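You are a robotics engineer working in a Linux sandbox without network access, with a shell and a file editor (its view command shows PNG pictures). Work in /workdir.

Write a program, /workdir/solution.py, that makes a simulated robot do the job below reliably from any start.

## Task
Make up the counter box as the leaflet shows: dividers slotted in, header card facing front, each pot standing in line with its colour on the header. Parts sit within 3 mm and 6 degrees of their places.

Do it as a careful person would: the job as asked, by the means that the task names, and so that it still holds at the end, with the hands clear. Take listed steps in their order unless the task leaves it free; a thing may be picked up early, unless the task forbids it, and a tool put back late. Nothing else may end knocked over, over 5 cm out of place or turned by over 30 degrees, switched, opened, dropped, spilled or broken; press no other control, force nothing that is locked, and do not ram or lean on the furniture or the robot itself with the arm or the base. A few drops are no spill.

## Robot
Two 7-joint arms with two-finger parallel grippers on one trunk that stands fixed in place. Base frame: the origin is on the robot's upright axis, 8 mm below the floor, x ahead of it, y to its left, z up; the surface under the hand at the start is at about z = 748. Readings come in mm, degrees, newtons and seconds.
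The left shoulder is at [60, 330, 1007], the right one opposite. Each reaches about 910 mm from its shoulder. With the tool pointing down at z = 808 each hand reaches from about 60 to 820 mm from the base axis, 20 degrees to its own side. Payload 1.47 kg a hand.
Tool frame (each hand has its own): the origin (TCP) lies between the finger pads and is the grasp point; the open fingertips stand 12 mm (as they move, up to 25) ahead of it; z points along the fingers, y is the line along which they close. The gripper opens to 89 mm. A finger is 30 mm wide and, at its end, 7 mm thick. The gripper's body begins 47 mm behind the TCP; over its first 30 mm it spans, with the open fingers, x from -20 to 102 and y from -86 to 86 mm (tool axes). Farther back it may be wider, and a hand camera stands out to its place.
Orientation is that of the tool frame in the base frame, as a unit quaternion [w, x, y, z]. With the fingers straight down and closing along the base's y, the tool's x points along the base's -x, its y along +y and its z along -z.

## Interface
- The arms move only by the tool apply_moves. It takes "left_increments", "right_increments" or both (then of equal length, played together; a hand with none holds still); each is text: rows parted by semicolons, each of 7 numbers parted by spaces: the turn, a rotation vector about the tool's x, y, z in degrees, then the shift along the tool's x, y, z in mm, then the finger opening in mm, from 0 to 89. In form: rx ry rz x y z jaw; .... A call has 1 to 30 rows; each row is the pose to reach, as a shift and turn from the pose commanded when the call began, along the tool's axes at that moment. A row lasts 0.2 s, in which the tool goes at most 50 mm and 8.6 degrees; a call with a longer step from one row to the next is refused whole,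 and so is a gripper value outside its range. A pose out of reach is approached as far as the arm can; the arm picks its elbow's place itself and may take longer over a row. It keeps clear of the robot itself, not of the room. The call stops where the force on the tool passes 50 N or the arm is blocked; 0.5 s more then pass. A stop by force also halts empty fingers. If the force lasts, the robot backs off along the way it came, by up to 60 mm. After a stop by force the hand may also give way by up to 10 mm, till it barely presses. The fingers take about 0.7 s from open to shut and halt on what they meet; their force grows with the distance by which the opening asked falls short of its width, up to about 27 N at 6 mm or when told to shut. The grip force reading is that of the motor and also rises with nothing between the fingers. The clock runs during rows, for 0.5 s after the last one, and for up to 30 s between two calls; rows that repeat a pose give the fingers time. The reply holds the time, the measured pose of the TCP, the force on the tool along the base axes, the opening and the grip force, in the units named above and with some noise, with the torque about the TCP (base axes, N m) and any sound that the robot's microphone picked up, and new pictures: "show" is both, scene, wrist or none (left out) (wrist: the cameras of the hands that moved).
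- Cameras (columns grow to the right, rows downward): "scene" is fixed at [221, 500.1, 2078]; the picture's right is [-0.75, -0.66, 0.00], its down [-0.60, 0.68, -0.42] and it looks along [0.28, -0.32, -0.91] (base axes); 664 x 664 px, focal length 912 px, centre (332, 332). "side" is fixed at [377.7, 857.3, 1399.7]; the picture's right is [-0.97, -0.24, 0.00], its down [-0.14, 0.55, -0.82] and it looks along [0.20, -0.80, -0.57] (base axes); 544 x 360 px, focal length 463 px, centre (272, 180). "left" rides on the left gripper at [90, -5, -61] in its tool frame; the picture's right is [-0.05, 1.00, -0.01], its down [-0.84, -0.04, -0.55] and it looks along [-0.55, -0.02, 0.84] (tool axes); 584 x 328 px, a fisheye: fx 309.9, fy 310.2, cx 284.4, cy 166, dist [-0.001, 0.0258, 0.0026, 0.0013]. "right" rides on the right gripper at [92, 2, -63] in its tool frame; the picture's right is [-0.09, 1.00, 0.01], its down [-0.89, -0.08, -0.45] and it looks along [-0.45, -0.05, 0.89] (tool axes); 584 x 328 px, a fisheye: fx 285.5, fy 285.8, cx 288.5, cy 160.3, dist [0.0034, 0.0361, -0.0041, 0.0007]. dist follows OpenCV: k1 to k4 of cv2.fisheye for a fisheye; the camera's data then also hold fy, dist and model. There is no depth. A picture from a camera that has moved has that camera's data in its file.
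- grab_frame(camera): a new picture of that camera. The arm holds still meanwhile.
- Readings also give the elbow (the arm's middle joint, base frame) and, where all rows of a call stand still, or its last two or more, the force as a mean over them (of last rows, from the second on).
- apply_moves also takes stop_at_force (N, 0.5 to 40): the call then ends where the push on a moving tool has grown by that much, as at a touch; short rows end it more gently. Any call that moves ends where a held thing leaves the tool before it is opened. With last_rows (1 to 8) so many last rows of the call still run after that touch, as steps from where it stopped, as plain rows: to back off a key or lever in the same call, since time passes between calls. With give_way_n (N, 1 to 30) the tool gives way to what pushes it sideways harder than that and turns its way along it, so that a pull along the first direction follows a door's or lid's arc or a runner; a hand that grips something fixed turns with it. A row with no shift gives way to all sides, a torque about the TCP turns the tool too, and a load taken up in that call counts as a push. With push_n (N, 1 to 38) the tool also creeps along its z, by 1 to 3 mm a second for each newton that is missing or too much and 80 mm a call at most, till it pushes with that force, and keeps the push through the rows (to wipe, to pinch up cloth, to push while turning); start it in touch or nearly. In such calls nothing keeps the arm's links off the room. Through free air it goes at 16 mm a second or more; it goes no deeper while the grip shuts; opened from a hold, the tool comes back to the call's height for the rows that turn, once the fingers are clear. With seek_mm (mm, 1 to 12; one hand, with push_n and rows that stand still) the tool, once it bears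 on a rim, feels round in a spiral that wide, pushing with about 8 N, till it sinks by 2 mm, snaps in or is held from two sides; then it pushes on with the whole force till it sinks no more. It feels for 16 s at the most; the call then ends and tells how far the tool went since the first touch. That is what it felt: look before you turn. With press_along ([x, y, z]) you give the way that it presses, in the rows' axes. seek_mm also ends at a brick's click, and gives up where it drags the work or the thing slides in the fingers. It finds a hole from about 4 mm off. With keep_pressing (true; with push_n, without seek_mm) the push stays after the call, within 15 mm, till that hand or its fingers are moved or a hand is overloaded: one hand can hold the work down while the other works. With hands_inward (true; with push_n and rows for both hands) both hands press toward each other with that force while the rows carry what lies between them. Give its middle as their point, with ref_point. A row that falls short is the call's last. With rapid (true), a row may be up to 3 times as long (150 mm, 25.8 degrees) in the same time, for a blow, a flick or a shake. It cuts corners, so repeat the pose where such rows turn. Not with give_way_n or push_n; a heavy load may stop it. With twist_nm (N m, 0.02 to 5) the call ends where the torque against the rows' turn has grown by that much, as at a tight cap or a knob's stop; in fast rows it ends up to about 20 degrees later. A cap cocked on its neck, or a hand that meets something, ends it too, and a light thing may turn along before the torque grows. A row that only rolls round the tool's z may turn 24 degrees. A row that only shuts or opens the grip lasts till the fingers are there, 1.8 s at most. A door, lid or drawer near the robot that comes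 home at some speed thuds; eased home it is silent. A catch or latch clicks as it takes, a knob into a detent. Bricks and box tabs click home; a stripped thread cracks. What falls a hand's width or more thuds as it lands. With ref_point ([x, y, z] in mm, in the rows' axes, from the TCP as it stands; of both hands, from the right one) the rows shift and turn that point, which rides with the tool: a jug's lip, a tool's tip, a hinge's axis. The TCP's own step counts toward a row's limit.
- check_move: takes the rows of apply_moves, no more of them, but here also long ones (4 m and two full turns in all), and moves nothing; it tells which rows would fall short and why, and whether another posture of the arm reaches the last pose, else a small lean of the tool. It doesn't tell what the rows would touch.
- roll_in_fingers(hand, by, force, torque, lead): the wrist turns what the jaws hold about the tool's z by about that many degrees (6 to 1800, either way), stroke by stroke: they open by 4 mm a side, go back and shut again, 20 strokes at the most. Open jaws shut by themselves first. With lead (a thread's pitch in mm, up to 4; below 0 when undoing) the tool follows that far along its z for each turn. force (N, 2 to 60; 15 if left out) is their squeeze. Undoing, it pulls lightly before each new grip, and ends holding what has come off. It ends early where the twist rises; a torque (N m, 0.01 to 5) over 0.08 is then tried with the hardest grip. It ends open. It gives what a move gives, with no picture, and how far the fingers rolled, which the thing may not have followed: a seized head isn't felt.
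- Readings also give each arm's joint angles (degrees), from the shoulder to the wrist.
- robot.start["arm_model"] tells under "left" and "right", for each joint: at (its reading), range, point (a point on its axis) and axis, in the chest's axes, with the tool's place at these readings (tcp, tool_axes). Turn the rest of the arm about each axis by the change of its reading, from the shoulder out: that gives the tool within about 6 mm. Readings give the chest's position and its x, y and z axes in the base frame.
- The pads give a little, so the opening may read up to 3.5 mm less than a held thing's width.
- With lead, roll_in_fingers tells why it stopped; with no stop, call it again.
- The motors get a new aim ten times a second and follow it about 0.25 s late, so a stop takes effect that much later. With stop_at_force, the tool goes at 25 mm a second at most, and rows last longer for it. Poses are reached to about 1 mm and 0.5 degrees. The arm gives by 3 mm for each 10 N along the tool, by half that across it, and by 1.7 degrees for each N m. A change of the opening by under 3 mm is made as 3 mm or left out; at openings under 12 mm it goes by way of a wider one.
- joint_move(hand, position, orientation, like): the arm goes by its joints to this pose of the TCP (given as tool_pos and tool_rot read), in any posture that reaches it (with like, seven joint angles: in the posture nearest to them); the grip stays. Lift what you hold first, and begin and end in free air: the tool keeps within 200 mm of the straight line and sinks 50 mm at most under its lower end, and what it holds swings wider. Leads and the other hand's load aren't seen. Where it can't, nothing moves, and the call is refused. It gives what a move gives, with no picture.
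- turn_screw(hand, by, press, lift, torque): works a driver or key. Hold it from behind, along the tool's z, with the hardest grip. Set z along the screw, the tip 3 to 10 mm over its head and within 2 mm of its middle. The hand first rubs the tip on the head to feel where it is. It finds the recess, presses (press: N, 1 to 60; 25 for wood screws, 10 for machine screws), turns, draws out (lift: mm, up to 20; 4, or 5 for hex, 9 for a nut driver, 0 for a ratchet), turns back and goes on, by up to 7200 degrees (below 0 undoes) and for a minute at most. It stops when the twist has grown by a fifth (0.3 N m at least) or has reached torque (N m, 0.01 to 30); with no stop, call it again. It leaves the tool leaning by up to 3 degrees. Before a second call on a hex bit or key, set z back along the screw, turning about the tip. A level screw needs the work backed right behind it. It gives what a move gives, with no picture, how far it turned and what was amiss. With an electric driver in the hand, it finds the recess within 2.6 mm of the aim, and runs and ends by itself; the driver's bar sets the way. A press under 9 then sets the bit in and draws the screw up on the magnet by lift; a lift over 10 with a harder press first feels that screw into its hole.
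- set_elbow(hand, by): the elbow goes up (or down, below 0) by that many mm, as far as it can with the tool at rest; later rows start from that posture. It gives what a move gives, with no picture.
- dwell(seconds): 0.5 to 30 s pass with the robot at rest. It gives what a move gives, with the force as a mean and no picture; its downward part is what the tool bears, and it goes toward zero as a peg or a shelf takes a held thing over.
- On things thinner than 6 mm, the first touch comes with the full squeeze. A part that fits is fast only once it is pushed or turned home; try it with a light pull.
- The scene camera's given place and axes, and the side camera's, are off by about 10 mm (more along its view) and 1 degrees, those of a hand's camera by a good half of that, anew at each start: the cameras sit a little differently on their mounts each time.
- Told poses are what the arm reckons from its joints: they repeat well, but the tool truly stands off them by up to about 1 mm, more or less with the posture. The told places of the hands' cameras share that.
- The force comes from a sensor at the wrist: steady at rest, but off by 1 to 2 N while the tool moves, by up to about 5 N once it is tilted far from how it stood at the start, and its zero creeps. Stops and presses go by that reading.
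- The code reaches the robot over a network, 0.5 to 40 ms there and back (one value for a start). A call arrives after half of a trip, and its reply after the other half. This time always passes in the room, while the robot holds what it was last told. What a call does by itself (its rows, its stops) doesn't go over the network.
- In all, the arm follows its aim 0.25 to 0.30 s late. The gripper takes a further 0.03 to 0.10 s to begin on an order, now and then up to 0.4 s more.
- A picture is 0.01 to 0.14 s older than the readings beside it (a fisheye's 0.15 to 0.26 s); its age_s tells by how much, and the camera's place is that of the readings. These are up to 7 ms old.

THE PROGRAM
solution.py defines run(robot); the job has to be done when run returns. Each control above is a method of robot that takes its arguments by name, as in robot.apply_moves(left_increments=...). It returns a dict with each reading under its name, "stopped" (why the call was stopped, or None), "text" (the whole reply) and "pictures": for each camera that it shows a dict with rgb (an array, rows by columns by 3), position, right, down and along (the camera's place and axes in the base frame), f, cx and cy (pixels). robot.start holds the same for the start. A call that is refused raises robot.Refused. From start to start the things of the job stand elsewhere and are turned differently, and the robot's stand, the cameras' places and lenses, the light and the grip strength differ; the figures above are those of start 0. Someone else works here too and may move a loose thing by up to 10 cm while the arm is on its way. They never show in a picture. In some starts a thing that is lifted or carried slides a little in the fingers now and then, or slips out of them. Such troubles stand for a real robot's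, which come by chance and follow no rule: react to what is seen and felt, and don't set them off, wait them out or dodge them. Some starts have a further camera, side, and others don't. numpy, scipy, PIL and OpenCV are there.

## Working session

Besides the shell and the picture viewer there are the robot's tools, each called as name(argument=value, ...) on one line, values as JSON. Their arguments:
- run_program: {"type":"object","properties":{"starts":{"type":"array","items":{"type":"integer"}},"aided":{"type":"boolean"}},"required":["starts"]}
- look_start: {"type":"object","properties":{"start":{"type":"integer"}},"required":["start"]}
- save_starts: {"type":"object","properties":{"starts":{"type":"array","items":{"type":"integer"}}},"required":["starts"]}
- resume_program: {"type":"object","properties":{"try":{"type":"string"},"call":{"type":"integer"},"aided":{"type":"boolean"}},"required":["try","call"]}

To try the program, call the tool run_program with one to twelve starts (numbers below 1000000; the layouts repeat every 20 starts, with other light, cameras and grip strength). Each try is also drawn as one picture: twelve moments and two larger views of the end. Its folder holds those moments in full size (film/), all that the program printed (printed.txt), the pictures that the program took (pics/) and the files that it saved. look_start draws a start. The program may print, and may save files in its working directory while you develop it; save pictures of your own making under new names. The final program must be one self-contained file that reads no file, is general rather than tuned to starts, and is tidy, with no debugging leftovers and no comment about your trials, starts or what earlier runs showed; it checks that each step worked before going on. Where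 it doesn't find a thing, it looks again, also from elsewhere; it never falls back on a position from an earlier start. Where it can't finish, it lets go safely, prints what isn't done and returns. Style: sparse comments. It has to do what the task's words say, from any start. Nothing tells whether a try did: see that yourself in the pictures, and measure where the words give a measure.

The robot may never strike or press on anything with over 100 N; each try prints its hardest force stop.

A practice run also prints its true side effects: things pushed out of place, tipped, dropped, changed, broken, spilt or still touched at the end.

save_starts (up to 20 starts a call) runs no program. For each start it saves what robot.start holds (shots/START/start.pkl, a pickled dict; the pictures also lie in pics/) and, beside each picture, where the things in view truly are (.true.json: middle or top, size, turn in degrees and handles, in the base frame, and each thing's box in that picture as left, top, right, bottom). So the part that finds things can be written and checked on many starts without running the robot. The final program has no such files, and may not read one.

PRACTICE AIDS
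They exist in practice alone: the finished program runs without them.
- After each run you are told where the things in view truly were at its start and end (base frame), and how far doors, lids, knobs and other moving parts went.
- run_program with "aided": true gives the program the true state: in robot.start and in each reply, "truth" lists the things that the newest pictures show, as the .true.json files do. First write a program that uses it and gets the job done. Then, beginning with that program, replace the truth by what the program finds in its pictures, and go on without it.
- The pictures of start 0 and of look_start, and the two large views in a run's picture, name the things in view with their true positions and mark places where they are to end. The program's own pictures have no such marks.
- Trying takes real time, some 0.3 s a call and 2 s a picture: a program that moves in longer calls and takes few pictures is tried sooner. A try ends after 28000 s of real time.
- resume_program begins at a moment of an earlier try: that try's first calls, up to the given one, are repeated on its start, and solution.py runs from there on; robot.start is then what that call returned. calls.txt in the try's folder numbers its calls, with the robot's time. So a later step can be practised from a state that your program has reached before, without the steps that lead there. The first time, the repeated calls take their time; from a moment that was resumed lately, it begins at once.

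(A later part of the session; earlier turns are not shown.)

```bash
cd /workdir && cat src/p5_find.py
```

```text
# ---------------------------------------------------------------- cards

def strips(x, y):
    """Points of the strips x[0] <= |x| <= x[1], y[0] <= |y| <= y[1]."""
    return np.vstack([lattice(x, y, step=2.5) * signs for signs in itertools.product((-1, 1), repeat=2)])


def rack_layers(kind, slots):
    """What a rack with cards in these slots looks like, by height over the cards' lower edge."""
    x, y = kind.rack
    end = kind.length / 2
    cards = np.vstack([patch(end - 3, 0) + [0, slot] for slot in slots])
    beyond = np.vstack([strips((end + 6, end + 16), (0, 0)) + [0, slot] for slot in slots])
    if kind is HEADER:
        patches = np.vstack([patch(21, 0) + [k * PITCH, 0] for k in range(-2, 3)])
        return [(VIVID, 60, patches, 0.3), (VIVID, 83, patches, 0.3), (DARK, 22, cards, 0.2), (DARK, 48, cards, 0.2),
                (DARK, 35, beyond, -0.2), (VIVID, 48, cards, -0.2), (VIVID, 95, cards, -0.2)]
    return [(BROWN, 12, patch(x - 2, y - 2), 0.4), (BROWN, 20, cards, 0.3), (BROWN, 34, cards, 0.3),
            (BROWN, 20, beyond, -0.3), (BROWN, 12, strips((0, x), (y + 12, y + 22)), -0.3),
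            (BROWN, 12, strips((x + 14, x + 26), (y, y + 12)), -0.2)]


def card_edges(kind, step=6.0):
    edges = [block_edges(kind.block, step)]
    for x, side, face in itertools.product(kind.notches, (-1.8, 1.8), (-1.5, 1.5)):
        edges.append(segment(*((x + side, face, z) for z in kind.notched), step))
    for x in (-kind.length / 2, kind.length / 2):
        edges += [segment((x, -0.8, kind.height), (x, 0.8, kind.height), 0.5)]
    if kind is HEADER:
        for k in range(-2, 3):
            x = (k * PITCH - PATCH_WIDTH / 2, k * PITCH + PATCH_WIDTH / 2)
            edges += [segment((u, 1.5, PATCH_LOW + 4), (u, 1.5, PATCH_HIGH - 4), step) for u in x]
            edges += [segment((x[0] + 4, 1.5, z), (x[1] - 4, 1.5, z), 2 * step) for z in (PATCH_LOW, PATCH_HIGH)]
    return np.vstack(edges)


def rack_model(kind, slots):
    edges = [block_edges(b, 12) for b in ([rack_block(kind)] if slots else rack_bars(kind))]
    edges += [card_edges(kind, 12) + slot * np.eye(6)[1] for slot in slots]
    return np.vstack(edges), [rack_block(kind)] + [kind.block + slot * EY for slot in slots]


def find_rack(views, kind, slots, yaws, table, area, others):
    """The pose of a rack with its cards, or None."""
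    pose, likeness = top_search([view.without(others) for view in views], rack_layers(kind, slots),
                                yaws, table + RACK_FLOOR, area)
    if likeness < 0.45:
        return None
    edges, blocks = rack_model(kind, slots)
    views = sorted(views, key=lambda view: -len(visible_edges(view, pose, edges, blocks, others))
                   / np.linalg.norm(view.camera.p - pose.p))[:3]
    pose, sharpness = edge_search(views, pose, edges, blocks, (10, 8, 0, 0, 0, 5), others)
    print('      rack',kind.name,round(likeness,2),round(sharpness,2))  #DEV
    return pose if sharpness > 0.3 else None


def read_header(views, pose, others):
    """The colours of the header's patches, from left to right as the robot sees them."""
    votes = np.zeros((5, len(HUES)))
    for view, k in itertools.product(views, range(5)):
        points = pose(lattice((-20, 20), (1.5, 1.5), (PATCH_LOW + 3, PATCH_HIGH - 3), step=5) + (2 - k) * PITCH * EX)
        uv = view.project(points)
        uv = uv[view.clear(uv) & ~hidden(view, points, others)]
        if len(uv) and pose.inv()(view.camera.p)[1] > 60:
            votes[k] += [view.sample(view.feature(painted, colour), uv).sum() for colour in HUES]
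    return [list(HUES)[k] for k in linear_sum_assignment(-votes)[1]]


def face_rows(kind):
    """Rows of point, direction, length and paint along the borders on a card; their inside lies along y x direction."""
    def frame(x, z, step, paint):
        ring = [(x[0], 0, z[0]), (x[0], 0, z[1]), (x[1], 0, z[1]), (x[1], 0, z[0])]
        return [(a, b, step / (1 + (a[0] == b[0])), paint) for a, b in zip(ring, ring[1:] + ring[:1])]

    sides = frame((-kind.length / 2, kind.length / 2), (0, kind.height), kind.length / 14, 0)
    for x in kind.notches:
        sides += frame((x + 1.8, x - 1.8), kind.notched, 12, 0)[::2]
    for x in PITCH * np.arange(-2, 3) if kind is HEADER else ():
        sides += frame((x - PATCH_WIDTH / 2, x + PATCH_WIDTH / 2), (PATCH_LOW, PATCH_HIGH), 30, 1)
    return np.array([(*row, np.linalg.norm(np.subtract(a, b)) / len(segment(a, b, step)), paint)
                     for a, b, step, paint in sides for row in segment(a, b, step)])


LIKE_CARD = 0.07


class CardMatch:
    """Scores poses of a card by how well the face that each camera sees stands out as an even patch of board."""

    def __init__(self, views, kind, others):
        self.views, self.kind, self.others, self.rows = views, kind, others, face_rows(kind)
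        self.maps = [np.dstack([view.feature(brown), view.feature(dark), view.feature(vivid), depth_map(view, others)])
                     for view in views]
        self.fresh = [unexplained(view, others, maps[..., 3].copy()) for view, maps in zip(views, self.maps)]

    def sums(self, p, R, width):
        """The evidence for each pose, and the length of outline that shows."""
        along, length, on_patch = carried(0 * p, R, self.rows[:, 3:6]), self.rows[:, 6], self.rows[:, 7] > 0
        inward = np.cross(R[:, None, :, 1], along)
        agreed, shown = np.zeros((2, len(p)))
        for view, maps, fresh in zip(self.views, self.maps, self.fresh):
            facing = np.sum(unit(view.camera.p - p - R @ self.kind.middle) * R[..., 1], -1)[:, None]
            printed = (facing > 0) & (self.kind is HEADER)
            points = carried(p + 1.5 * np.sign(facing) * R[..., 1], R, self.rows[:, :3])
            uv, deep = view.project(points), view.project(points + 9 * inward)
            normal = unit(view.project(points + along) - uv)[..., ::-1] * [-width, width]
            normal *= np.sign(np.sum(normal * (deep - uv), -1, keepdims=True))
            tones = [view.sample(view.feature(tone, width), at) for at in (uv - normal, uv + normal, (uv + deep) / 2, deep)]
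            edge, *within = (1 - 1 / (1 + 5 * np.linalg.norm(a - b, axis=-1)) for a, b in zip(tones, tones[1:]))
            seen = (view.sample(maps, uv + 1.5 * normal) + view.sample(maps, deep)) / 2
            coloured = np.where(on_patch, seen[..., 2], np.where(printed, seen[..., 1:3].max(-1), seen[..., 0]))
            evidence = coloured * (edge * view.sample(fresh, uv) + 0.2 - 0.7 * np.maximum(*within)) - 0.25
            in_sight = np.linalg.norm(view.camera.p - points, axis=-1) < view.sample(maps, uv)[..., 3] + 1
            weight = length * in_sight * (printed | ~on_patch) * ramp(np.abs(facing), 0.15, 0.45)
            agreed += np.sum(weight * evidence, 1)
            shown += weight.sum(1)
        outline, sunk = carried(p, R, self.rows[~on_patch, :3]), 0.0
        for thing in self.others:
            if thing.name in ("table", "box", "rack"):
                local = thing.pose.inv()(outline)
                sunk += sum(ramp(np.minimum(local - b[0], b[1] - local).min(-1), 1.5, 4) for b in thing.blocks)
        return agreed - 0.5 * len(self.views) * np.sum(sunk * length[~on_patch], -1), shown

    def best(self, seeds, spans, pivot, width):
        """The best pose near the seeds, and its mean evidence."""
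        spans = np.array(spans, float)
        pose, _ = climb(lambda p, R: self.sums(p, R, width)[0], seeds, spans, pivot)
        pose, score = climb(lambda p, R: self.sums(p, R, 1.0)[0], [pose] * 3, spans / 3, pivot)
        whole = 2 * (self.kind.length + self.kind.height) * len(self.views)
        shown = self.sums(pose.p[None], pose.R[None], 1.0)[1][0]
        return self.polish(pose, spans > 0), 2 * score / (shown + whole)

    def polish(self, pose, free):
        kind, edges = self.kind, card_edges(self.kind, self.kind.length / 28)
        seen = [(view, visible_edges(view, pose, edges, [kind.block], self.others)) for view in self.views]

        def sharpness(p, R):
            return sum((edge_strength(view, carried(p, R, rows[:, :3]), carried(0 * p, R, rows[:, 3:]), 1.0).sum(1)
                        for view, rows in seen if len(rows)), np.zeros(len(p)))

        return climb(sharpness, [pose], free * np.array([0.7, 0.7, 0.7, 1.5, 80 / kind.length, 80 / kind.length]), kind.middle)[0]

    def in_fingers(self, guess, pinch, scale, spans=(3, 0, 2, 0, 1.5, 0)):
        """The pose of a card that may have slid in its own plane; None if it does not show."""
        seeds = [guess.nudged(pinch + (x, 0, z), angle * EY).nudged(-pinch) for x, z, angle in itertools.product(
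            *(lattice((-span * scale, span * scale), step=step)[:, 0] for span, step in ((7, 7), (8, 4), (9, 3))))]
        p, R = np.array([seed.p for seed in seeds]), np.array([seed.R for seed in seeds])
        pose, likeness = self.best([seeds[k] for k in np.argsort(-self.sums(p, R, 2.5)[0])[:80]], spans, pinch, 1.5)
        d=guess.inv()@pose; print('      measure',scale,round(likeness,2),d(pinch)-pinch,rotvec(d.R))  #DEV
        return pose if likeness > LIKE_CARD else None

    def strokes(self, view, maps, fresh, near):
        """The longest straight borders of board in a picture that no known thing accounts for, as pairs of pixels."""
        detector = cv2.createLineSegmentDetector()
        found = [detector.detect(np.uint8(np.clip(100 * view.feature(tone, 1.0)[..., k] - 300, 0, 255)))[0] for k in (0, 2)]
        ends = np.vstack([np.zeros((1, 2, 2))] + [lines.reshape(-1, 2, 2) for lines in found if lines is not None])
        run = ends[:, 1:] - ends[:, :1]
        uv, normal = ends[:, :1] + np.linspace(0.1, 0.9, 9)[:, None] * run, unit(run)[..., ::-1] * [-3, 3]
        board = np.maximum(*(view.sample(maps, uv + s * normal)[..., :1 + (self.kind is HEADER)].max(-1) for s in (-1, 1)))
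        miss = np.linalg.norm(np.cross(view.rays(uv), near - view.camera.p), axis=-1)
        worth = np.mean(board * view.sample(fresh, uv) * view.clear(uv) * (miss < self.kind.length / 2 + 130), 1)
        order = np.argsort(-worth ** 2 * np.linalg.norm(run[:, 0], axis=1))[:20]
        return ends[order[worth[order] > 0.15]]

    def lines(self, near, table):
        """Strokes lifted to the heights at which the other pictures show them too, the best first."""
        heights, steps, lines = table + lattice((0, 132), (0, 132), step=3), np.linspace(0.05, 0.95, 7)[:, None], []
        for view, maps, fresh in zip(self.views, self.maps, self.fresh):
            for stroke in self.strokes(view, maps, fresh, near):
                a, b = (view.on_level(stroke[k], heights[:, k:k + 1]) for k in (0, 1))
                length = np.linalg.norm(b - a, axis=1)
                fits = (18 < length) & (length < self.kind.length + 6) & (np.abs(b - a)[:, 2] < 0.8 * length)
                if fits.any():
                    a, b, length = a[fits, None], b[fits, None], length[fits]
                    points = a + steps * (b - a)
                    support = sum((edge_strength(other, points, unit(b - a), 1.5)
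                                   * other.sample(marks * other.free, other.project(points))).mean(1)
                                  for other, marks in zip(self.views, self.fresh) if other is not view)
                    k = support.argmax()
                    lines.append((support[k] * length[k] ** 0.3, a[k, 0], b[k, 0]))
        kept = []
        for _, a, b in sorted(lines, key=lambda line: -line[0]):
            new = all(np.linalg.norm(np.cross([a - c, b - c], unit(d - c)), axis=1).max() > 4 for c, d in kept)
            if new and clearance([(a + b) / 2], self.others) > -3:
                kept.append((a, b))
        return kept[:36]

    def right_way_round(self, pose, before):
        """Notches and print tell how the card lies; where they do not, it has turned as little as may be."""
        middle = self.kind.middle
        ways = [pose.nudged(middle, 180 * axis).nudged(-middle) for axis in (0 * EX, EX, EY, EZ)]
        agreed, _ = self.sums(np.array([way.p for way in ways]), np.array([way.R for way in ways]), 1.0)
        print('      ways',agreed.round(1))  #DEV
        return ways[np.argmax(agreed - [(way.gap(before)[1] - 90 * way.R[:, 0] @ before.R[:, 0]) / 200 for way in ways])]

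    def hinged(self, edge, shifts, count):
        """The best poses that have a long edge on the x axis of `edge`, shifted by one of `shifts`."""
        turns = edge.R @ turn(np.arange(0, 360, 10)[:, None] * EX)
        p, R = np.repeat(edge(shifts), len(turns), axis=0), np.tile(turns, (len(shifts), 1, 1))
        if self.kind is HEADER:
            p = np.r_[p, p, p + HEADER.height * R[..., 2], p + HEADER.height * R[..., 2]]
            R = np.concatenate([R @ turn(180 * axis) for axis in (0 * EZ, EZ, EX, EY)])
        return [Pose(p[k], R[k]) for k in np.argsort(-self.sums(p, R, 2.5)[0])[:count]]

    def search(self, before, table):
        """Looks for a card that has fallen from the pose `before`; None if it does not show."""
        kind, fits = self.kind, []
        below = [flat_pose(*before.p[:2], table + z, before.yaw) for z in (1, RACK_FLOOR, RACK_HEIGHT, RIM)]
        seeds = [pose for edge in below for pose in self.hinged(edge, np.arange(-24, 25, 4)[:, None] * EY, 4)]
        lines = self.lines(before(kind.middle), table)
        for first in range(0, len(lines) + 1, 9):
            for a, b in lines[first:first + 9]:
                x, y = unit(b - a), unit(np.cross(EZ, b - a))
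                spare = max(0.0, kind.length - np.linalg.norm(b - a)) / 2
                seeds += self.hinged(Pose((a + b) / 2, np.column_stack([x, y, np.cross(x, y)])),
                                     lattice((-spare, spare), step=6 + kind.length / 25) * EX, 3)
            if seeds:
                fits.append(self.best(seeds, (5, 2, 2, 5, 300 / kind.length, 300 / kind.length), kind.middle, 2.0))
                print('      card',kind.name,fits[-1][0](kind.middle).round(),round(fits[-1][0].tilt),round(fits[-1][1],2))  #DEV
            seeds = []
            if fits[-1][1] > 0.16:
                break
        pose, likeness = max(fits, key=lambda fit: fit[1])
        return self.right_way_round(pose, before) if likeness > LIKE_CARD else None


def unexplained(view, things, depth):
    """Nearly zero along the edges that these things show in the picture, one elsewhere."""
    marks = np.ones_like(depth)
    for thing in things:
        if thing.blocks is not POT and thing.name not in ("table", "hand", "backdrop"):
            blocks = thing.blocks + LINER_SEAMS * (thing.blocks is BOX)
            points = thing.pose(np.vstack([block_edges(b, 1.0) for b in blocks])[:, :3])
            uv = view.project(points)
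            shows = view.inside(uv) & (np.linalg.norm(points - view.camera.p, axis=1) < view.sample(depth, uv) + 4)
            marks[tuple(np.rint(uv[shows]).astype(int).T[::-1])] = 0.2
    return cv2.erode(marks, np.ones((5, 5)))


# ---------------------------------------------------------------- pots

def circle(count):
    angles = np.linspace(0, 2 * np.pi, count, endpoint=False)
    return np.column_stack([np.cos(angles), np.sin(angles), np.zeros(count)])


def pot_edges(view, pose):
    """The borders of lid and stripe that face the camera, each running with the colour on its right."""
    eye, out = pose.inv()(view.camera.p), circle(40)
    rows = []
    for radius, z, side, least in ((18.45, 57.2, -1, 0), (18.45, 46.3, 1, 0), (17.8, 36.5, -1, 0.3), (17.8, 30.7, 1, 0.3)):
        points = radius * out + z * EZ
        keep = np.sum(unit(eye - points) * out, 1) > least
        if not rows and eye[2] > z:
            keep, side = ~keep, 1
        rows.append(np.hstack([points, side * np.cross(out, EZ)])[keep])
    return np.vstack(rows)


def fit_pot(view, guess, colour, spans=(6, 6, 0, 0, 0), others=()):
    """Lays lid and stripe on the picture, within `spans` of shift and tilt about the lid; None if no pot is there."""
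    feature, lid, spans = (tint, colour), POT_HEIGHT * EZ, np.array(spans, float)
    start, _ = edge_search([view], guess, pot_edges(view, guess), [], np.r_[spans, 0], others, lid, feature, 0.6)
    rows = visible_edges(view, start, pot_edges(view, start), [], others)
    if len(rows) < 12:
        return None
    found, normals, ok = trace(view, view.feature(*feature), start(rows[:, :3]), rows[:, 3:] @ start.R.T, None, 3)

    def placed(x):
        return start.nudged(lid + x[:3], (x[3], x[4], 0)).nudged(-lid)

    def misfit(x):
        return np.sum((view.project(placed(x)(rows[ok, :3])) - found[ok]) * normals[ok], 1)

    if ok.sum() < 12:
        return None
    x = least_squares(lambda x: np.r_[misfit(x), x / np.maximum(spans, 0.01)], np.zeros(5), loss="cauchy").x
    uv = view.project(placed(x)(np.vstack([r * circle(12) + lid for r in (7, 15)])))
    uv = uv[view.clear(uv)]
    filled = len(uv) > 6 and np.mean((view.sample(hue_off(view, HUES[colour]), uv) < 20)
                                     & (view.sample(view.sat, uv) > 0.2)) > 0.6
    return placed(x) if filled and (np.abs(misfit(x)) < 2).sum() > 0.6 * len(rows) else None


def pot_skin():
    """Rows of point, outward normal times area, and whether the pot is painted there."""
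    rows = []
    for z, count, height, paint in ((55, 14, 5.5, 1), (49, 13, 5.5, 1), (41.5, 12, 9, 0), (33.6, 17, 6, 1),
                                    (22, 8, 7, 0), (6, 9, 7, 0)):
        rows += [(*(18.2 * out + z * EZ), *(out * height * 114 / count), paint) for out in circle(count)]
    for z, radius, count, area in ((57.5, 5, 4, 45), (57.5, 11, 9, 40), (57.5, 16, 14, 36), (0, 12, 8, -70)):
        rows += [(*(radius * out + z * EZ), *(area * EZ), z > 0) for out in circle(count)]
    return np.array(rows)


POT_SKIN = pot_skin()
ALL_WAYS = [turn(137.5 * k * EZ) @ turn(np.degrees(np.arccos(c)) * EY) for k, c in enumerate(np.linspace(1, -1, 90))]


def lid_places(views, colour, table, area):
    """Where the views agree on a blob of this colour, the likeliest first."""
    disc = np.vstack([r * circle(3 * r)[:, :2] for r in (4, 9, 13, 16)])
    ring = np.vstack([r * circle(2 * r)[:, :2] for r in (23, 26)])
    feature = (painted, colour)
    for heights, least in (((POT_HEIGHT + 3,), 0.4), ((25, 45, 75, 95, 120), 0.12)):
        peaks = []
        for z in heights:
            places, (scores,) = top_scores(views, [(feature, z, disc, 1.0), (feature, z, ring, -0.7)], [0], table, area)
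            while scores.max() > least:
                place = places[np.unravel_index(scores.argmax(), scores.shape)]
                peaks.append((scores.max(), *place, table + z))
                scores[np.linalg.norm(places - place, axis=-1) < 34] = 0
        yield from (np.array(peak[1:]) for peak in sorted(peaks, reverse=True)[:14])


def match_pot(views, colour, standing, seeds, others):
    """The pose in which a pot explains the pictures best, and how well; `standing` wins a close call."""
    stacks = []
    for view in views:
        paint = view.feature(painted, colour)
        stacks.append(np.dstack([2 * paint - 1, view.feature(pale) - 1, depth_map(view, others)]))
    is_painted = POT_SKIN[:, 6] > 0

    def sums(p, R):
        points, normals = carried(p, R, POT_SKIN[:, :3]), carried(0 * p, R, POT_SKIN[:, 3:6])
        agreed, shown = np.zeros((2, len(p)))
        for view, stack in zip(views, stacks):
            seen, sight = view.sample(stack, view.project(points)), view.camera.p - points
            far = np.linalg.norm(sight, axis=-1)
            area = np.maximum(np.sum(normals * sight, -1), 0) / far * (far < seen[..., 2] + 3)
            agreed += np.sum(area * np.where(is_painted, seen[..., 0], seen[..., 1]), 1)
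            shown += area @ is_painted
        return agreed, shown

    fits = []
    for starts, spans, liking in (([standing] if standing else [], (4, 4, 0, 0, 0, 0), 1.2), (seeds, (6, 6, 6, 12, 12, 0), 1)):
        if starts:
            pose, score = climb(lambda p, R: sums(p, R)[0], starts, spans, 48 * EZ)
            fits.append((score * liking, score / (sums(pose.p[None], pose.R[None])[1][0] + 150), pose))
            if fits[-1][1] > 0.75:
                break
    _, likeness, pose = max(fits, key=lambda fit: fit[0])
    print('      match',colour,len(views),[(round(f[0]),round(float(f[1]),2)) for f in fits],pose(29*EZ).round(),round(np.degrees(np.arccos(pose.R[2,2])))) if len(fits)>1 or likeness<.75 else None  #DEV
    return pose, likeness


def best_views(views, point, others, count=4):
    seeing = [view for view in views
              if view.clear(view.project(point + 12 * circle(4))).all() and not hidden(view, point[None], others)[0]]
    return sorted(seeing, key=lambda view: np.linalg.norm(view.camera.p - point))[:count]


def ground(box, point):
    """The point on the table, or on the floor of the box, below `point`."""
    inside = np.all(np.abs(box.inv()(point)[:2]) < LINER_IN)
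    return np.r_[point[:2], box.p[2] - (DEPTH if inside else RIM)]


def find_pots(views, colour, box, area, others):
    """The two pots of one colour, standing or not, as far as they are seen."""
    found, spent = {}, []
    masked = [view.without([thing for thing in others if thing.kind is HEADER]) for view in views]
    for lid in lid_places(masked, colour, box.p[2] - RIM, area):
        near, known = best_views(views, lid, others), [*others, *found]
        in_reach = np.hypot(lid[0] - 60, abs(lid[1]) - 330) < 880
        if near and in_reach and clearance(lid[None], known + spent) > 3:
            seeds = [Pose(lid - R @ (48 * EZ), R) for R in ALL_WAYS] if len(near) > 1 else []
            pose, likeness = match_pot(near, colour, Pose(ground(box, lid)), seeds, known)
            if likeness > 0.5 and clearance(pose([15 * EZ, 43 * EZ]), known) > 6:
                found[Thing(f"{colour} pot", pose, POT, colour)] = likeness
            else:
                spent.append(Thing("no pot", Pose(lid), [block(*[(-20, 20)] * 3)]))
        if sum(likeness > 0.72 for likeness in found.values()) == 2:
            break
    return sorted(found, key=found.get)[-2:]


def upturned_pot(views, place, others):
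    """Whether a pot's pale bottom shows where a lid would be."""
    disc = np.vstack([r * circle(8) for r in (6, 13)]) + place + POT_HEIGHT * EZ
    near = best_views(views, disc.mean(0), others)
    return len(near) > 1 and all(view.sample(view.feature(pale), view.project(disc)).mean() > 0.8 for view in near)
```

```bash
cd /workdir && cat src/p6_bench.py
```

```text
# ---------------------------------------------------------------- the bench

TABLE_GUESS = 745.0
FREE_AIR = 70.0
WORK_DEPTH = 218.0        # the hands keep out of the leaflet's room, this far behind the box
WORK_AREA = ((380, 980), (-700, 600))


class Bench:
    """Both arms, what is known to stand on the table, and moves through free air."""

    def __init__(self, robot):
        self.robot = robot
        self.arms = [Arm(robot, name) for name in ("left", "right")]
        self.things = []
        self.box = Thing("box", flat_pose(600, 0, TABLE_GUESS + RIM, 0), BOX)

    def other(self, arm):
        return self.arms[arm is self.arms[0]]

    def table(self, arm=None):
        return (arm.box if arm else self.box.pose).p[2] - RIM

    @property
    def area(self):
        x, y, _ = self.box.pose.p
        return (x - 280, x + 380), (y - 500, y + 500)

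    def obstacles(self, *but):
        top = Thing("table", flat_pose(0, 0, self.table(), 0), [block((-2000, 2000), (-2000, 2000), (-100, 0))])
        backdrop = Thing("backdrop", self.box.pose.nudged((WORK_DEPTH, 0, -RIM), 18 * EY), [block((0, 90), (-420, 35), (0, 330))])
        return [thing for thing in (top, self.box, backdrop, *self.things) if thing not in but]

    def crowding(self, poses, jaw, *but, spare=0.0):
        """Grows as the hand comes near other things at these poses; without bound where it would touch them."""
        room = min(clearance(pose(hand_points(jaw)), self.obstacles(*but), 10) for pose in poses) + spare
        return np.inf if room < 2 else max(0.0, 10 - room) / 4

    def bare_spots(self, thing, radius):
        """Free places on the table in front of the box and beside it."""
        spots = self.box.pose(lattice((-180, 20), (-300, 300), (-RIM, -RIM), step=50))
        things = self.obstacles(thing)[1:]
        return [spot for spot in spots if spot[0] > 420 and clearance(spot + 10 * EZ[None], things, radius) >= radius]

    def look(self, arm):
        return View(self.robot.grab_frame(camera=arm.name)["pictures"][arm.name], arm)

    def route(self, arm, goal, levels):
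        """Up, across and down; the wrist never turns through its far stop."""
        stops = [pose.shifted((level - pose.p[2]) * EZ) for pose, level in zip((arm.aim, goal), levels)]
        yaws = [tool_yaw(pose.R) for pose in stops]
        if abs(yaws[1] - yaws[0]) > 120:
            stops.insert(1, Pose((stops[0].p + stops[1].p) / 2, tool_rot(np.mean(yaws), 15)))
        path, here = [], arm.aim
        for stop in (*stops, goal):
            far, turned = here.gap(stop)
            count = int(np.ceil(max(far / 20, turned / 7.5) - 1e-6))
            path += [here.towards(stop, k / count) for k in range(1, count + 1)]
            here = stop
        margin = min(10.0, arm.slack(goal), arm.slack(arm.aim))
        return [arm.within_reach(pose, margin) for pose in path] or [goal]

    def travel(self, arm, goal, jaw=None, rest=2):
        """Takes the lowest way on which hand and load pass everything, and a pot wherever it may stand."""
        points = hand_points(round(arm.gap if jaw is None else max(jaw, arm.gap)))
        if arm.load:
            points = np.vstack([points, arm.hold(skin(arm.load.blocks, 10))])
        things = [*self.obstacles(arm.load), self.other(arm).hand]
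        needed = min(14.0, *(clearance(pose(points), things) for pose in (arm.aim, goal))) - 1
        low = [pose.p[2] + max(0.0, self.table() + FREE_AIR - pose(points)[:, 2].min()) for pose in (arm.aim, goal)]
        ways = []
        for levels in (low, *([max(low) + rise] * 2 for rise in (0, 12, 25, 50, 80, 120))):
            path = self.route(arm, goal, levels)
            ways.append((min(clearance(pose(points), things) for pose in path), path))
            if ways[-1][0] >= needed:
                break
        print('      tight way',arm.name,needed,[round(w[0],1) for w in ways]) if ways[-1][0]<needed else None  #DEV
        stopped = arm.glide(max(ways, key=lambda way: way[0])[1], jaw, rest)
        if stopped:
            raise Trouble(f"the {arm.name} arm was stopped on its way: {stopped}")

    def relocate(self, arm, goal, jaw=None):
        """Takes an empty hand to the goal from high up, which also sets its posture right."""
        def raised(pose):
            return arm.within_reach(pose.shifted(max(0.0, self.table() + 200 - pose.p[2]) * EZ))

        if arm.aim.gap(raised(arm.aim))[0] > 5:
            self.travel(arm, raised(arm.aim), rest=0)
        arm.swing(raised(goal))
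        self.travel(arm, goal, jaw)
        arm.aside = False

    def reach_out(self, arm, goal, jaw):
        if arm.aside or arm.awkward:
            self.relocate(arm, goal, jaw)
        else:
            self.travel(arm, goal, jaw)

    def park(self, arm):
        if arm.aside != "parked":
            self.relocate(arm, Pose((400, arm.side * 620, self.table() + 240), tool_rot(arm.side * 30, 0)))
            arm.aside = "parked"

    def withdraw(self, arm):
        """Parks an arm that is near the other hand's load, which a swing would not mind."""
        self.travel(arm, Pose((450, arm.side * 380, self.table() + 240), tool_rot(arm.side * 20)), rest=0)
        self.park(arm)

    def grasp(self, arm, thing, tool, width, askew=0.0):
        """Goes on from a pose that is ready for it, and backs off again if that fails."""
        goal, jaw = thing.pose @ tool, arm.jaw
        near = goal.nudged(-22 * EZ)
        arm.move(near, step=15, angle=4)
        short = arm.feel(goal.nudged(-7 * EZ), 6, 5)
        short = short + 7 if short else arm.feel(goal, 4, 2)
        say(arm,f'   grasp short {short:.1f}') if short else None  #DEV
        if short:
            arm.move(arm.pose.nudged((tip_depth(jaw) - tip_depth(width) - 0.2) * EZ))
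        if short > 6 or not arm.grip(thing, thing.pose.inv() @ arm.aim, width, askew):
            say(arm,'   missed')  #DEV
            arm.set_jaw(jaw)
            arm.move(near)
            raise Trouble(f"the fingers missed the {thing.name}")

    def set_down(self, arm, place, start, jaw):
        """Lowers the load from `start` above the place until it bears, and lets go."""
        def tool(height):
            return place.shifted(height * EZ) @ arm.hold.inv()

        arm.feel(tool(start), 6, 5)
        arm.settle(tool(start))
        if arm.feel(tool(4), 5, 5) > 4:
            arm.move(tool(start), step=10)
            raise Trouble(f"the {arm.load.name} met something on its way down")
        arm.feel(tool(-8), 4, 1.5)
        say(arm,f'   lowered {(arm.pose@arm.hold).p[2]-place.p[2]:.1f}')  #DEV
        arm.release(place, jaw)

    def view_from(self, arm, target, yaw, tilt, distance):
        """Looks at the target, more slantwise and more from the shoulder's side if the reach asks for it."""
        for _ in range(12):
            pose = arm.eye_pose(target, yaw, tilt, distance)
            if arm.slack(pose) > 25:
                break
            yaw, tilt = yaw + 0.15 * wrap(arm.bearing(target) - yaw), min(tilt + 4, 45)
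        self.relocate(arm, arm.within_reach(pose), OPEN)
        return self.look(arm)

    def box_in(self, view):
        """The box's pose as this picture has it, or as the arm knew it."""
        known = view.arm.box
        lock = lock_box(view, known, others=[*self.things, self.other(view.arm).hand])
        print('      lock',view.arm.name,lock and (len(lock.points),(known.inv()@lock.box).p,rotvec((known.inv()@lock.box).R)))  #DEV
        if lock is None or np.any(np.array(known.gap(lock.box)) > (4, 1.5)):
            return known
        x = least_squares(lambda x: np.r_[lock.misfit(known.nudged(x[:3], x[3:]), view.camera), x[:3], x[3:] / 0.2],
                          np.zeros(6)).x
        return known.nudged(x[:3], x[3:])

    def find_box(self):
        by_name = {arm.name: arm for arm in self.arms}
        views = [View(picture, by_name.get(name)) for name, picture in self.robot.start["pictures"].items()]
        for arm in self.arms:
            arm.centre_wrist()
        for arm in (*self.arms, None):
            pose, score = top_search(views, BOX_LAYERS, np.arange(-40, 41, 2), TABLE_GUESS + RIM, WORK_AREA)
            if score > 0.35:
                self.box.pose = pose
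                return
            if arm:
                self.park(self.other(arm))
                views.append(self.view_from(arm, np.array([600, arm.side * 150, TABLE_GUESS]), 0, 10, 420))
        raise Trouble("the box was not found")

    def calibrate(self, arm):
        """Finds the box exactly, and with it how the arm's camera sits; gives the pictures."""
        self.park(self.other(arm))
        views, locks, guess = [], [], self.box.pose
        for attempt, (turned, tilt, distance) in enumerate(
                ((0, 5, 280), (-55, 10, 230), (0, -18, 210), (55, 10, 230), (0, 25, 240), (-25, 0, 250), (25, 0, 250))):
            if attempt > 4 and len(locks) > 3:
                break
            views.append(self.view_from(arm, guess.p, 0.6 * arm.bearing(guess.p) + turned, tilt, distance))
            yaws = guess.yaw + np.arange(-10, 11) / (10 if locks else 1)
            guess, _ = top_search(views[-1:], BOX_LAYERS, yaws, guess.p[2], around(guess.p, 24 if locks else 60))
            lock = lock_box(views[-1], guess, (14, 7, 3, 2, 1.5))
            if lock and len(lock.points) > 60:
                locks.append(lock)
                guess = flat_pose(*lock.box.p, lock.box.yaw)
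        if len(locks) < 3:
            raise Trouble(f"the {arm.name} camera did not make out the box")
        arm.box, arm.mount = calibrate(locks)
        print('calibrated',arm.name,len(locks),arm.box.p,round(arm.box.yaw,2),arm.mount)  #DEV
        self.box.pose = arm.box
        return views

    def views_round(self, arm, target, distance=240):
        """Pictures of one place from three sides."""
        self.park(self.other(arm))
        return [self.view_from(arm, target, 0.6 * arm.bearing(target) + turned, tilt, distance)
                for turned, tilt in ((-60, 28), (0, 0), (60, 28))]

    def overview(self, arm, shift=0.0):
        """Pictures of the arm's side of the table."""
        self.park(self.other(arm))
        views = []
        for x, y, tilt in ((170, 130, 20), (100, 330, 10), (-90, 240, 0)):
            target = self.box.pose((x + shift / 2, arm.side * (y + shift), -20))
            views.append(self.view_from(arm, target, 0.4 * arm.bearing(target), tilt, 350))
        return views
```

```bash
cd /workdir && cat src/p7_plan.py
```

```text
# ---------------------------------------------------------------- grips

POT_JAW, POT_LOOSE, POT_WIDE = 50, 44, 58
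HOVER = 50.0
HALF_IN = 20.0            # a card this far above its seat stands by itself


def tipped(point, angle):
    """A turn about the x axis through `point`."""
    return Pose(point) @ Pose(R=turn(angle * EX)) @ Pose(-np.asarray(point, float))


def cheapest(options, extra):
    """The best of (cost, choice) options; `extra` tells the costs that are slow to work out."""
    best = (np.inf, None)
    for cost, choice in sorted(options, key=lambda option: option[0]):
        if cost >= best[0]:
            break
        best = min(best, (cost + extra(choice), choice), key=lambda option: option[0])
    return best


@dataclass
class CardGrip:
    """How to take a card. One that stands far off is hooked by its top and tipped forward with its rack."""
    arm: Arm
    kind: Kind
    tool: Pose
    flip: Pose
    tip: float = 0.0
    hook: float = 0.0

    @property
    def jaw(self):
        return 28 if self.hook else 20

    def poses(self, card):
        """Ready, round the card, gripping it, and with the card drawn out."""
        towards = np.sign(card.inv()(self.arm.shoulder)[1])
        round_it = card @ tipped(self.kind.height * EZ, -towards * self.hook)
        round_it = round_it.nudged(towards * self.hook / 5 * EY)
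        held = card @ tipped((0, towards * self.kind.rack[1], -RACK_FLOOR), -towards * self.tip)
        return [pose @ self.tool for pose in (round_it.nudged(45 * EZ), round_it, held, held.nudged(24 * EZ))]


def pinch_tool(x, depth, side, lean):
    """Fingers on the faces of a card whose edge is the x axis; their lower corner is `depth` below it."""
    R = tool_rot(side, lean)
    return Pose((x, 0, 15 * abs(np.sin(np.radians(lean))) - depth) - tip_depth(3) * R[:, 2], R)


def card_tool(kind, offset, side, lean):
    return pinch_tool(offset, kind.pinch, side, lean).shifted(kind.height * EZ)


def plan_card(bench, card, seat):
    """The easiest grip with which one arm both takes the card and puts it in its seat."""
    kind, options = card.kind, []
    offsets = (-23, -20) if kind is SHORT else range(-100, 101, 20)
    for arm, side, offset, lean, flip in itertools.product(bench.arms, (0, 180), offsets, range(0, 41, 5), kind.flips):
        tool = card_tool(kind, offset * (-1 if side else 1), side, lean)
        seated = arm.box @ seat @ flip @ tool
        cost = (arm.strain(seated, seated.shifted((DEPTH + HOVER) * EZ))
                + abs(offset - 10 * (kind is not SHORT)) / 45 + abs(lean - 15) / 15)
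        for tip in (0,) if kind is SHORT else (0, 12, 18, 24):
            for hook in range(tip, 49, 6) if tip else (0,):
                grip = CardGrip(arm, kind, tool, flip, tip, hook)
                strain = arm.strain(*grip.poses(card.pose)[1:]) if cost < np.inf else cost
                if strain < np.inf:
                    options.append((cost + strain + 2 * bool(tip) + tip / 20 + hook / 20, grip))
                    if arm.slack(grip.poses(card.pose)[1]) > 25:
                        break

    def crowding(grip):
        seated = bench.box.pose @ seat @ grip.flip @ grip.tool
        return max(bench.crowding(grip.poses(card.pose)[:3], grip.jaw, card), bench.crowding([seated], 14, card))

    best = cheapest(options, crowding)
    if best[1] is None:
        raise Trouble(f"no hand can get at the {kind.name}")
    g=best[1]; print('   plan',kind.name,g.arm.name,round(best[0],1),'off',g.tool(tip_depth(3)*EZ)[0].round(),'lean',np.degrees(np.arcsin(g.tool.R[0,2])).round(),'tip',g.tip,g.hook,[round(g.arm.slack(p)) for p in g.poses(card.pose)])  #DEV
    return best[1]


def plan_seat(bench, arm, card, seat, tool, lift=0.0):
    """Cost and way round for bringing a card that is held like this to within `lift` of its seat."""
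    def seated(box, way):
        return (box @ way @ tool).shifted(lift * EZ)

    if abs(tool.R[1, 1]) < 0.9 or tool.R[2, 2] > -0.6:
        return np.inf, None
    ways = [seat @ flip for flip in card.kind.flips]
    return cheapest([(arm.strain(seated(arm.box, way), seated(arm.box, way).shifted(80 * EZ)), way) for way in ways],
                    lambda way: bench.crowding([seated(bench.box.pose, way)], 14, card))


@lru_cache(maxsize=None)
def loose_grips(kind):
    """Cost, tool, skew, opening and width of the grips on a card's faces and, for a divider, on its long edges."""
    grips, half = [], kind.length / 2
    for cost, edge, reach in ((0, Pose(kind.height * EZ), half), (4, Pose(R=turn(180 * EY)), half),
                              *((2, Pose(kind.middle + s * half * EX, turn(s * 90 * EY)), kind.height / 2) for s in (-1, 1))):
        for x, depth, side, lean, skew in itertools.product(lattice((19 - reach, reach - 19), step=19)[:, 0], (19, 12),
                                                            (0, 180), range(-30, 46, 15), range(-30, 31, 15)):
            tool = edge @ tipped(-depth / 2 * EZ, skew) @ pinch_tool(x, depth, side, lean)
            grips.append((cost + abs(skew) / 12 + (19 - depth) / 5 + abs(lean - 10) / 40, tool, skew, 16 + abs(skew) // 3, 3))
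    for x, depth, side, lean, skew, face in () if kind is HEADER else itertools.product(
            lattice((10 - half, half - 10), step=15)[:, 0], (9, 4), (0, 180), (0, 10, 20, 30), range(-30, 31, 15), (-90, 90)):
        tool = Pose(kind.middle, turn((face + skew) * EX)) @ pinch_tool(x, depth + abs(skew) / 3, side, lean)
        grips += [(3 + abs(skew) / 8 + (9 - depth) / 5 + lean / 12 + (50 - jaw) / 5, tool, skew, jaw, kind.height) for jaw in (50, 44)]
    return [(cost + abs(abs(tool(25 * EZ)[0]) - 30) / (kind.length / 5), tool, *rest) for cost, tool, *rest in grips]


def plan_pickup(bench, card, pose):
    """Cost and grip for picking up a card that lies in this pose; the tips may come down on what it lies on."""
    grips = [grip for grip in loose_grips(card.kind) if pose.R[2] @ grip[1].R[:, 2] < -0.45]
    hands = [(pose @ tool).nudged(-(2 if width == 3 else 6) * EZ) for _, tool, _, _, width in grips]
    tips = [hand(np.vstack([corners(b) for b in finger_blocks(grip[3])[::4]])) for hand, grip in zip(hands, grips)]
    free = distances(np.reshape(tips, (-1, 16, 3)), bench.obstacles(card), 3).min(1) > 1
    options = [(grips[k][0] + arm.strain(hands[k], hands[k].nudged(-40 * EZ)), (arm, hands[k], *grips[k][1:]))
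               for k in np.flatnonzero(free) for arm in bench.arms]

    def crowding(choice):
        hand, jaw = choice[1], choice[4]
        cost = bench.crowding([hand], jaw, card, spare=1)
        return cost if cost == np.inf else bench.crowding([hand.nudged(-back * EZ) for back in (7, 22, 40)], jaw, card, spare=1)

    cost, choice = cheapest(options, crowding)
    return cost, choice and (choice[0], *choice[2:])


def plan_drag(bench, card):
    """Arm, pose of the shut fingers on the card, and a shift after which it can be picked up; None if there is none."""
    kind, things = card.kind, bench.obstacles(card)[1:]
    points = card.pose(skin(card.blocks, 8))
    least, shifts = min(2.0, clearance(points, things)) - 1.5, []
    for way in circle(12) @ turn(card.pose.yaw * EZ).T:
        for far in range(10, 101, 10):
            if clearance(points + far * way, things) < least:
                break
            if far % 20 == 0:
                shifts.append((far / 25, far * way))
    _, shift = cheapest(shifts, lambda shift: max(0.0, plan_pickup(bench, card, card.pose.shifted(shift))[0] - 7))
    if shift is None:
        return None
    options = []
    for arm, x, yaw, lean in itertools.product(bench.arms, np.linspace(-0.4, 0.4, 7), range(-120, 121, 15), (0, 15, 30)):
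        R = tool_rot(yaw, lean)
        tool = Pose(card.pose(kind.middle + x * kind.length * EX) - R @ (-13 * bool(lean), 0, tip_depth(0)), R)
        options.append((arm.strain(tool, tool.shifted(shift)) + 4 * abs(x) + lean / 30, (arm, tool, shift)))
    return cheapest(options, lambda choice: bench.crowding(
        [choice[1].shifted(t * shift + 5 * EZ) for t in (0, 0.5, 1)], 0, card, spare=1))[1]


def in_air(arm, tool):
    """The cost of a pose between the two arms: the fingers had best point down or inwards."""
    z = tool.R[:, 2]
    return np.inf if z[2] > 0.15 else arm.strain(tool) + 1.5 * (1 + z[2]) + 6 * max(0.0, arm.side * z[1] + 0.2)


def wrists_apart(arm, tool, other_tool):
    apart = tool(-WRIST_BACK * EZ) - other_tool(-WRIST_BACK * EZ)
    return arm.side * apart[1] > 120 and np.linalg.norm(apart) > 200


def top_grips(bench, giver, seat):
    """Cost and tool of the grips on the top edge that are open to the other hand."""
    card, kind, taker, grips = giver.load, giver.load.kind, bench.other(giver), []
    hand = Thing("hand", giver.hold.inv(), giver.hand.blocks)
    offsets = (-42, -32, -23, 23, 32, 42) if kind is SHORT else range(-100, 101, 25)
    for offset, side, lean in itertools.product(offsets, (0, 180), (-30, -15, 0, 15, 30)):
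        tool = card_tool(kind, offset, side, lean)
        room = min(clearance(tool.shifted(up * EZ)(hand_points(24)), [hand], 35) for up in (0, 35))
        if room > 6:
            cost = min(10.0, plan_seat(bench, taker, card, seat, tool)[0], plan_seat(bench, taker, card, seat, tool, HALF_IN)[0] + 3)
            grips.append((cost + (35 - room) / 8 + abs(offset) / 60, tool))
    return grips


def plan_taking(taker, giving, pose, grips):
    """Cost and tool for taking over a card at `pose` from the hand at `giving`."""
    return cheapest(grips, lambda tool: in_air(taker, pose @ tool) if wrists_apart(taker, pose @ tool, giving) else np.inf)


def plan_show(bench, giver, grips):
    """Where the giver holds its card up to the other hand, for a look and for one of these grips."""
    spot, tool, options = np.array([480, 0, bench.table() + 190]), giver.hold.inv(), []
    for yaw, roll, pitch in itertools.product(range(0, 360, 30), range(-90, 91, 30), range(-60, 61, 30)):
        pose = Pose(spot, turn(yaw * EZ) @ turn(roll * EX) @ turn(pitch * EY)).nudged(-giver.load.kind.middle)
        low = pose(corners(giver.load.kind.block))[:, 2].min()
        pose = pose.shifted(max(0.0, bench.table() + 110 - low) * EZ)
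        options.append((in_air(giver, pose @ tool) + 1.5 * abs(pose.R[0, 1]) + abs(pitch) / 60, pose))
    cost, pose = cheapest(options, lambda pose: plan_taking(bench.other(giver), pose @ tool, pose, grips)[0] if grips else 0)
    if pose is None:
        raise Trouble(f"the {giver.load.name} cannot be passed to the other hand")
    print('   show plan',giver.name,round(cost,1),'z',(pose@tool).R[:,2],'yaw',round(tool_yaw((pose@tool).R)),'card up',pose.R[:,2],len(grips))  #DEV
    return pose @ tool


def pot_tool(lean):
    """The fingers stay on the lid, above the walls of a cell."""
    R = tool_rot(0, lean)
    depth = 14 - 15 * np.sin(np.radians(lean))
    return Pose((POT_HEIGHT - depth) * EZ - tip_depth(2 * POT_RADIUS) * R[:, 2], R)


def best_turn(bench, arm, pot, place, tool, jaw):
    """Cost and pose of the best way round to have the hand on a pot that stands at `place`."""
    def crowding(pose):
        over_rim = clearance((pose @ tool)(hand_points(jaw)), [bench.box], 5)
        return bench.crowding([pose @ tool], jaw, pot, bench.box) + (np.inf if over_rim < 0 else (5 - over_rim) / 4)

    poses = [flat_pose(*place, bench.box.pose.yaw + yaw) for yaw in range(-135, 136, 15)]
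    return cheapest([(arm.strain(pose @ tool, (pose @ tool).shifted(65 * EZ)) + abs(pose.yaw) / 200, pose)
                     for pose in poses], crowding)


def plan_pot(bench, arm, pot, place, jaw):
    """Cost and grip for taking a standing pot and setting it down at `place` with this arm."""
    def both_ends(tool):
        taking = best_turn(bench, arm, pot, pot.pose.p, tool, jaw)[0]
        return taking if taking == np.inf else taking + best_turn(bench, arm, pot, place, tool, POT_LOOSE)[0]

    return cheapest([(abs(lean - 9) / 12, pot_tool(lean)) for lean in range(5, 31, 5)], both_ends)


def plan_rest(bench, arm, pot, tool):
    """Cost and pose for setting a pot on the table: standing if the grip allows, else with its lid to the robot."""
    slant = np.degrees(np.arctan2(tool.R[2, 0], -tool.R[2, 2]))
    leans = [(0, slant)] * int(abs(slant) < 64) + [(6, np.clip(slant - 90 * np.sign(slant), -35, 50))] * int(abs(slant) > 40)
    options = []
    for (cost, lean), yaw, spot in itertools.product(leans, range(-120, 121, 30), bench.bare_spots(pot, 55)):
        R = tool_rot(yaw, lean) @ tool.R.T
        upright = abs(R[2, 2])
        middle = spot + (POT_HEIGHT / 2 * upright + POT_RADIUS * np.sqrt(max(0, 1 - upright ** 2))) * EZ
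        pose = Pose(middle - POT_HEIGHT / 2 * R[:, 2], R)
        cost += bool(cost) * abs(wrap(heading(-R[:, 2]))) / 40 + abs(spot[1]) / 250 + np.linalg.norm(spot - pot.pose.p) / 400
        options.append((cost, pose))
    return cheapest(options, lambda pose: arm.strain(pose @ tool) + bench.crowding([pose @ tool], POT_WIDE, pot)
                    if arm.strain(pose @ tool) < np.inf else np.inf)


def plan_rescue(bench, pot):
    """Arm, grip and opening for picking up a pot in whatever pose; None if there is no way."""
    options, rests = [], {}
    for arm, spin, slant in itertools.product(bench.arms, range(0, 360, 15), range(-165, 166, 15)):
        R = tool_rot(spin, slant)
        down = -(pot.pose.R @ R)[2, 2]
        strain = arm.strain(pot.pose @ Pose(35 * EZ - 19 * R[:, 2], R)) if down > 0.55 else np.inf
        for along, depth, jaw in itertools.product((8, 18, 30, 42, 51), (9, 5, 1), (POT_WIDE, POT_LOOSE + 2)):
            if strain < np.inf:
                cost = (strain + 2 * (1 - down) + abs(along - 33) / 15 + (9 - depth) / 4 + (POT_WIDE - jaw) / 8
                        + 6 * (abs(slant) > 64))
                options.append((cost, (arm, Pose(along * EZ + (depth - tip_depth(37)) * R[:, 2], R), jaw, slant)))

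    def extra(choice):
        arm, tool, jaw, slant = choice
        poses = [(pot.pose @ tool).nudged(-back * EZ) for back in (0, 20, 45)]
        cost = bench.crowding(poses[:1], jaw, pot, spare=1.5)
        if cost == np.inf or bench.crowding(poses[1:], jaw, pot, spare=1.5) + arm.strain(*poses) == np.inf:
            return np.inf
        if (arm, slant) not in rests:
            rests[arm, slant] = plan_rest(bench, arm, pot, tool)[0] - 6 * (abs(slant) > 64)
        return cost + rests[arm, slant]

    cost, choice = cheapest(options, extra)
    if choice: print('   rescue plan',pot.name,pot.pose(29*EZ).round(),'axis',pot.pose.R[:,2],choice[0].name,round(cost,1),'slant',choice[3],'jaw',choice[2],'tips',choice[1](24*EZ).round(),'z',(pot.pose@choice[1]).R[:,2],'rest',round(rests[choice[0],choice[3]],1))  #DEV
    return choice and choice[:3]
```

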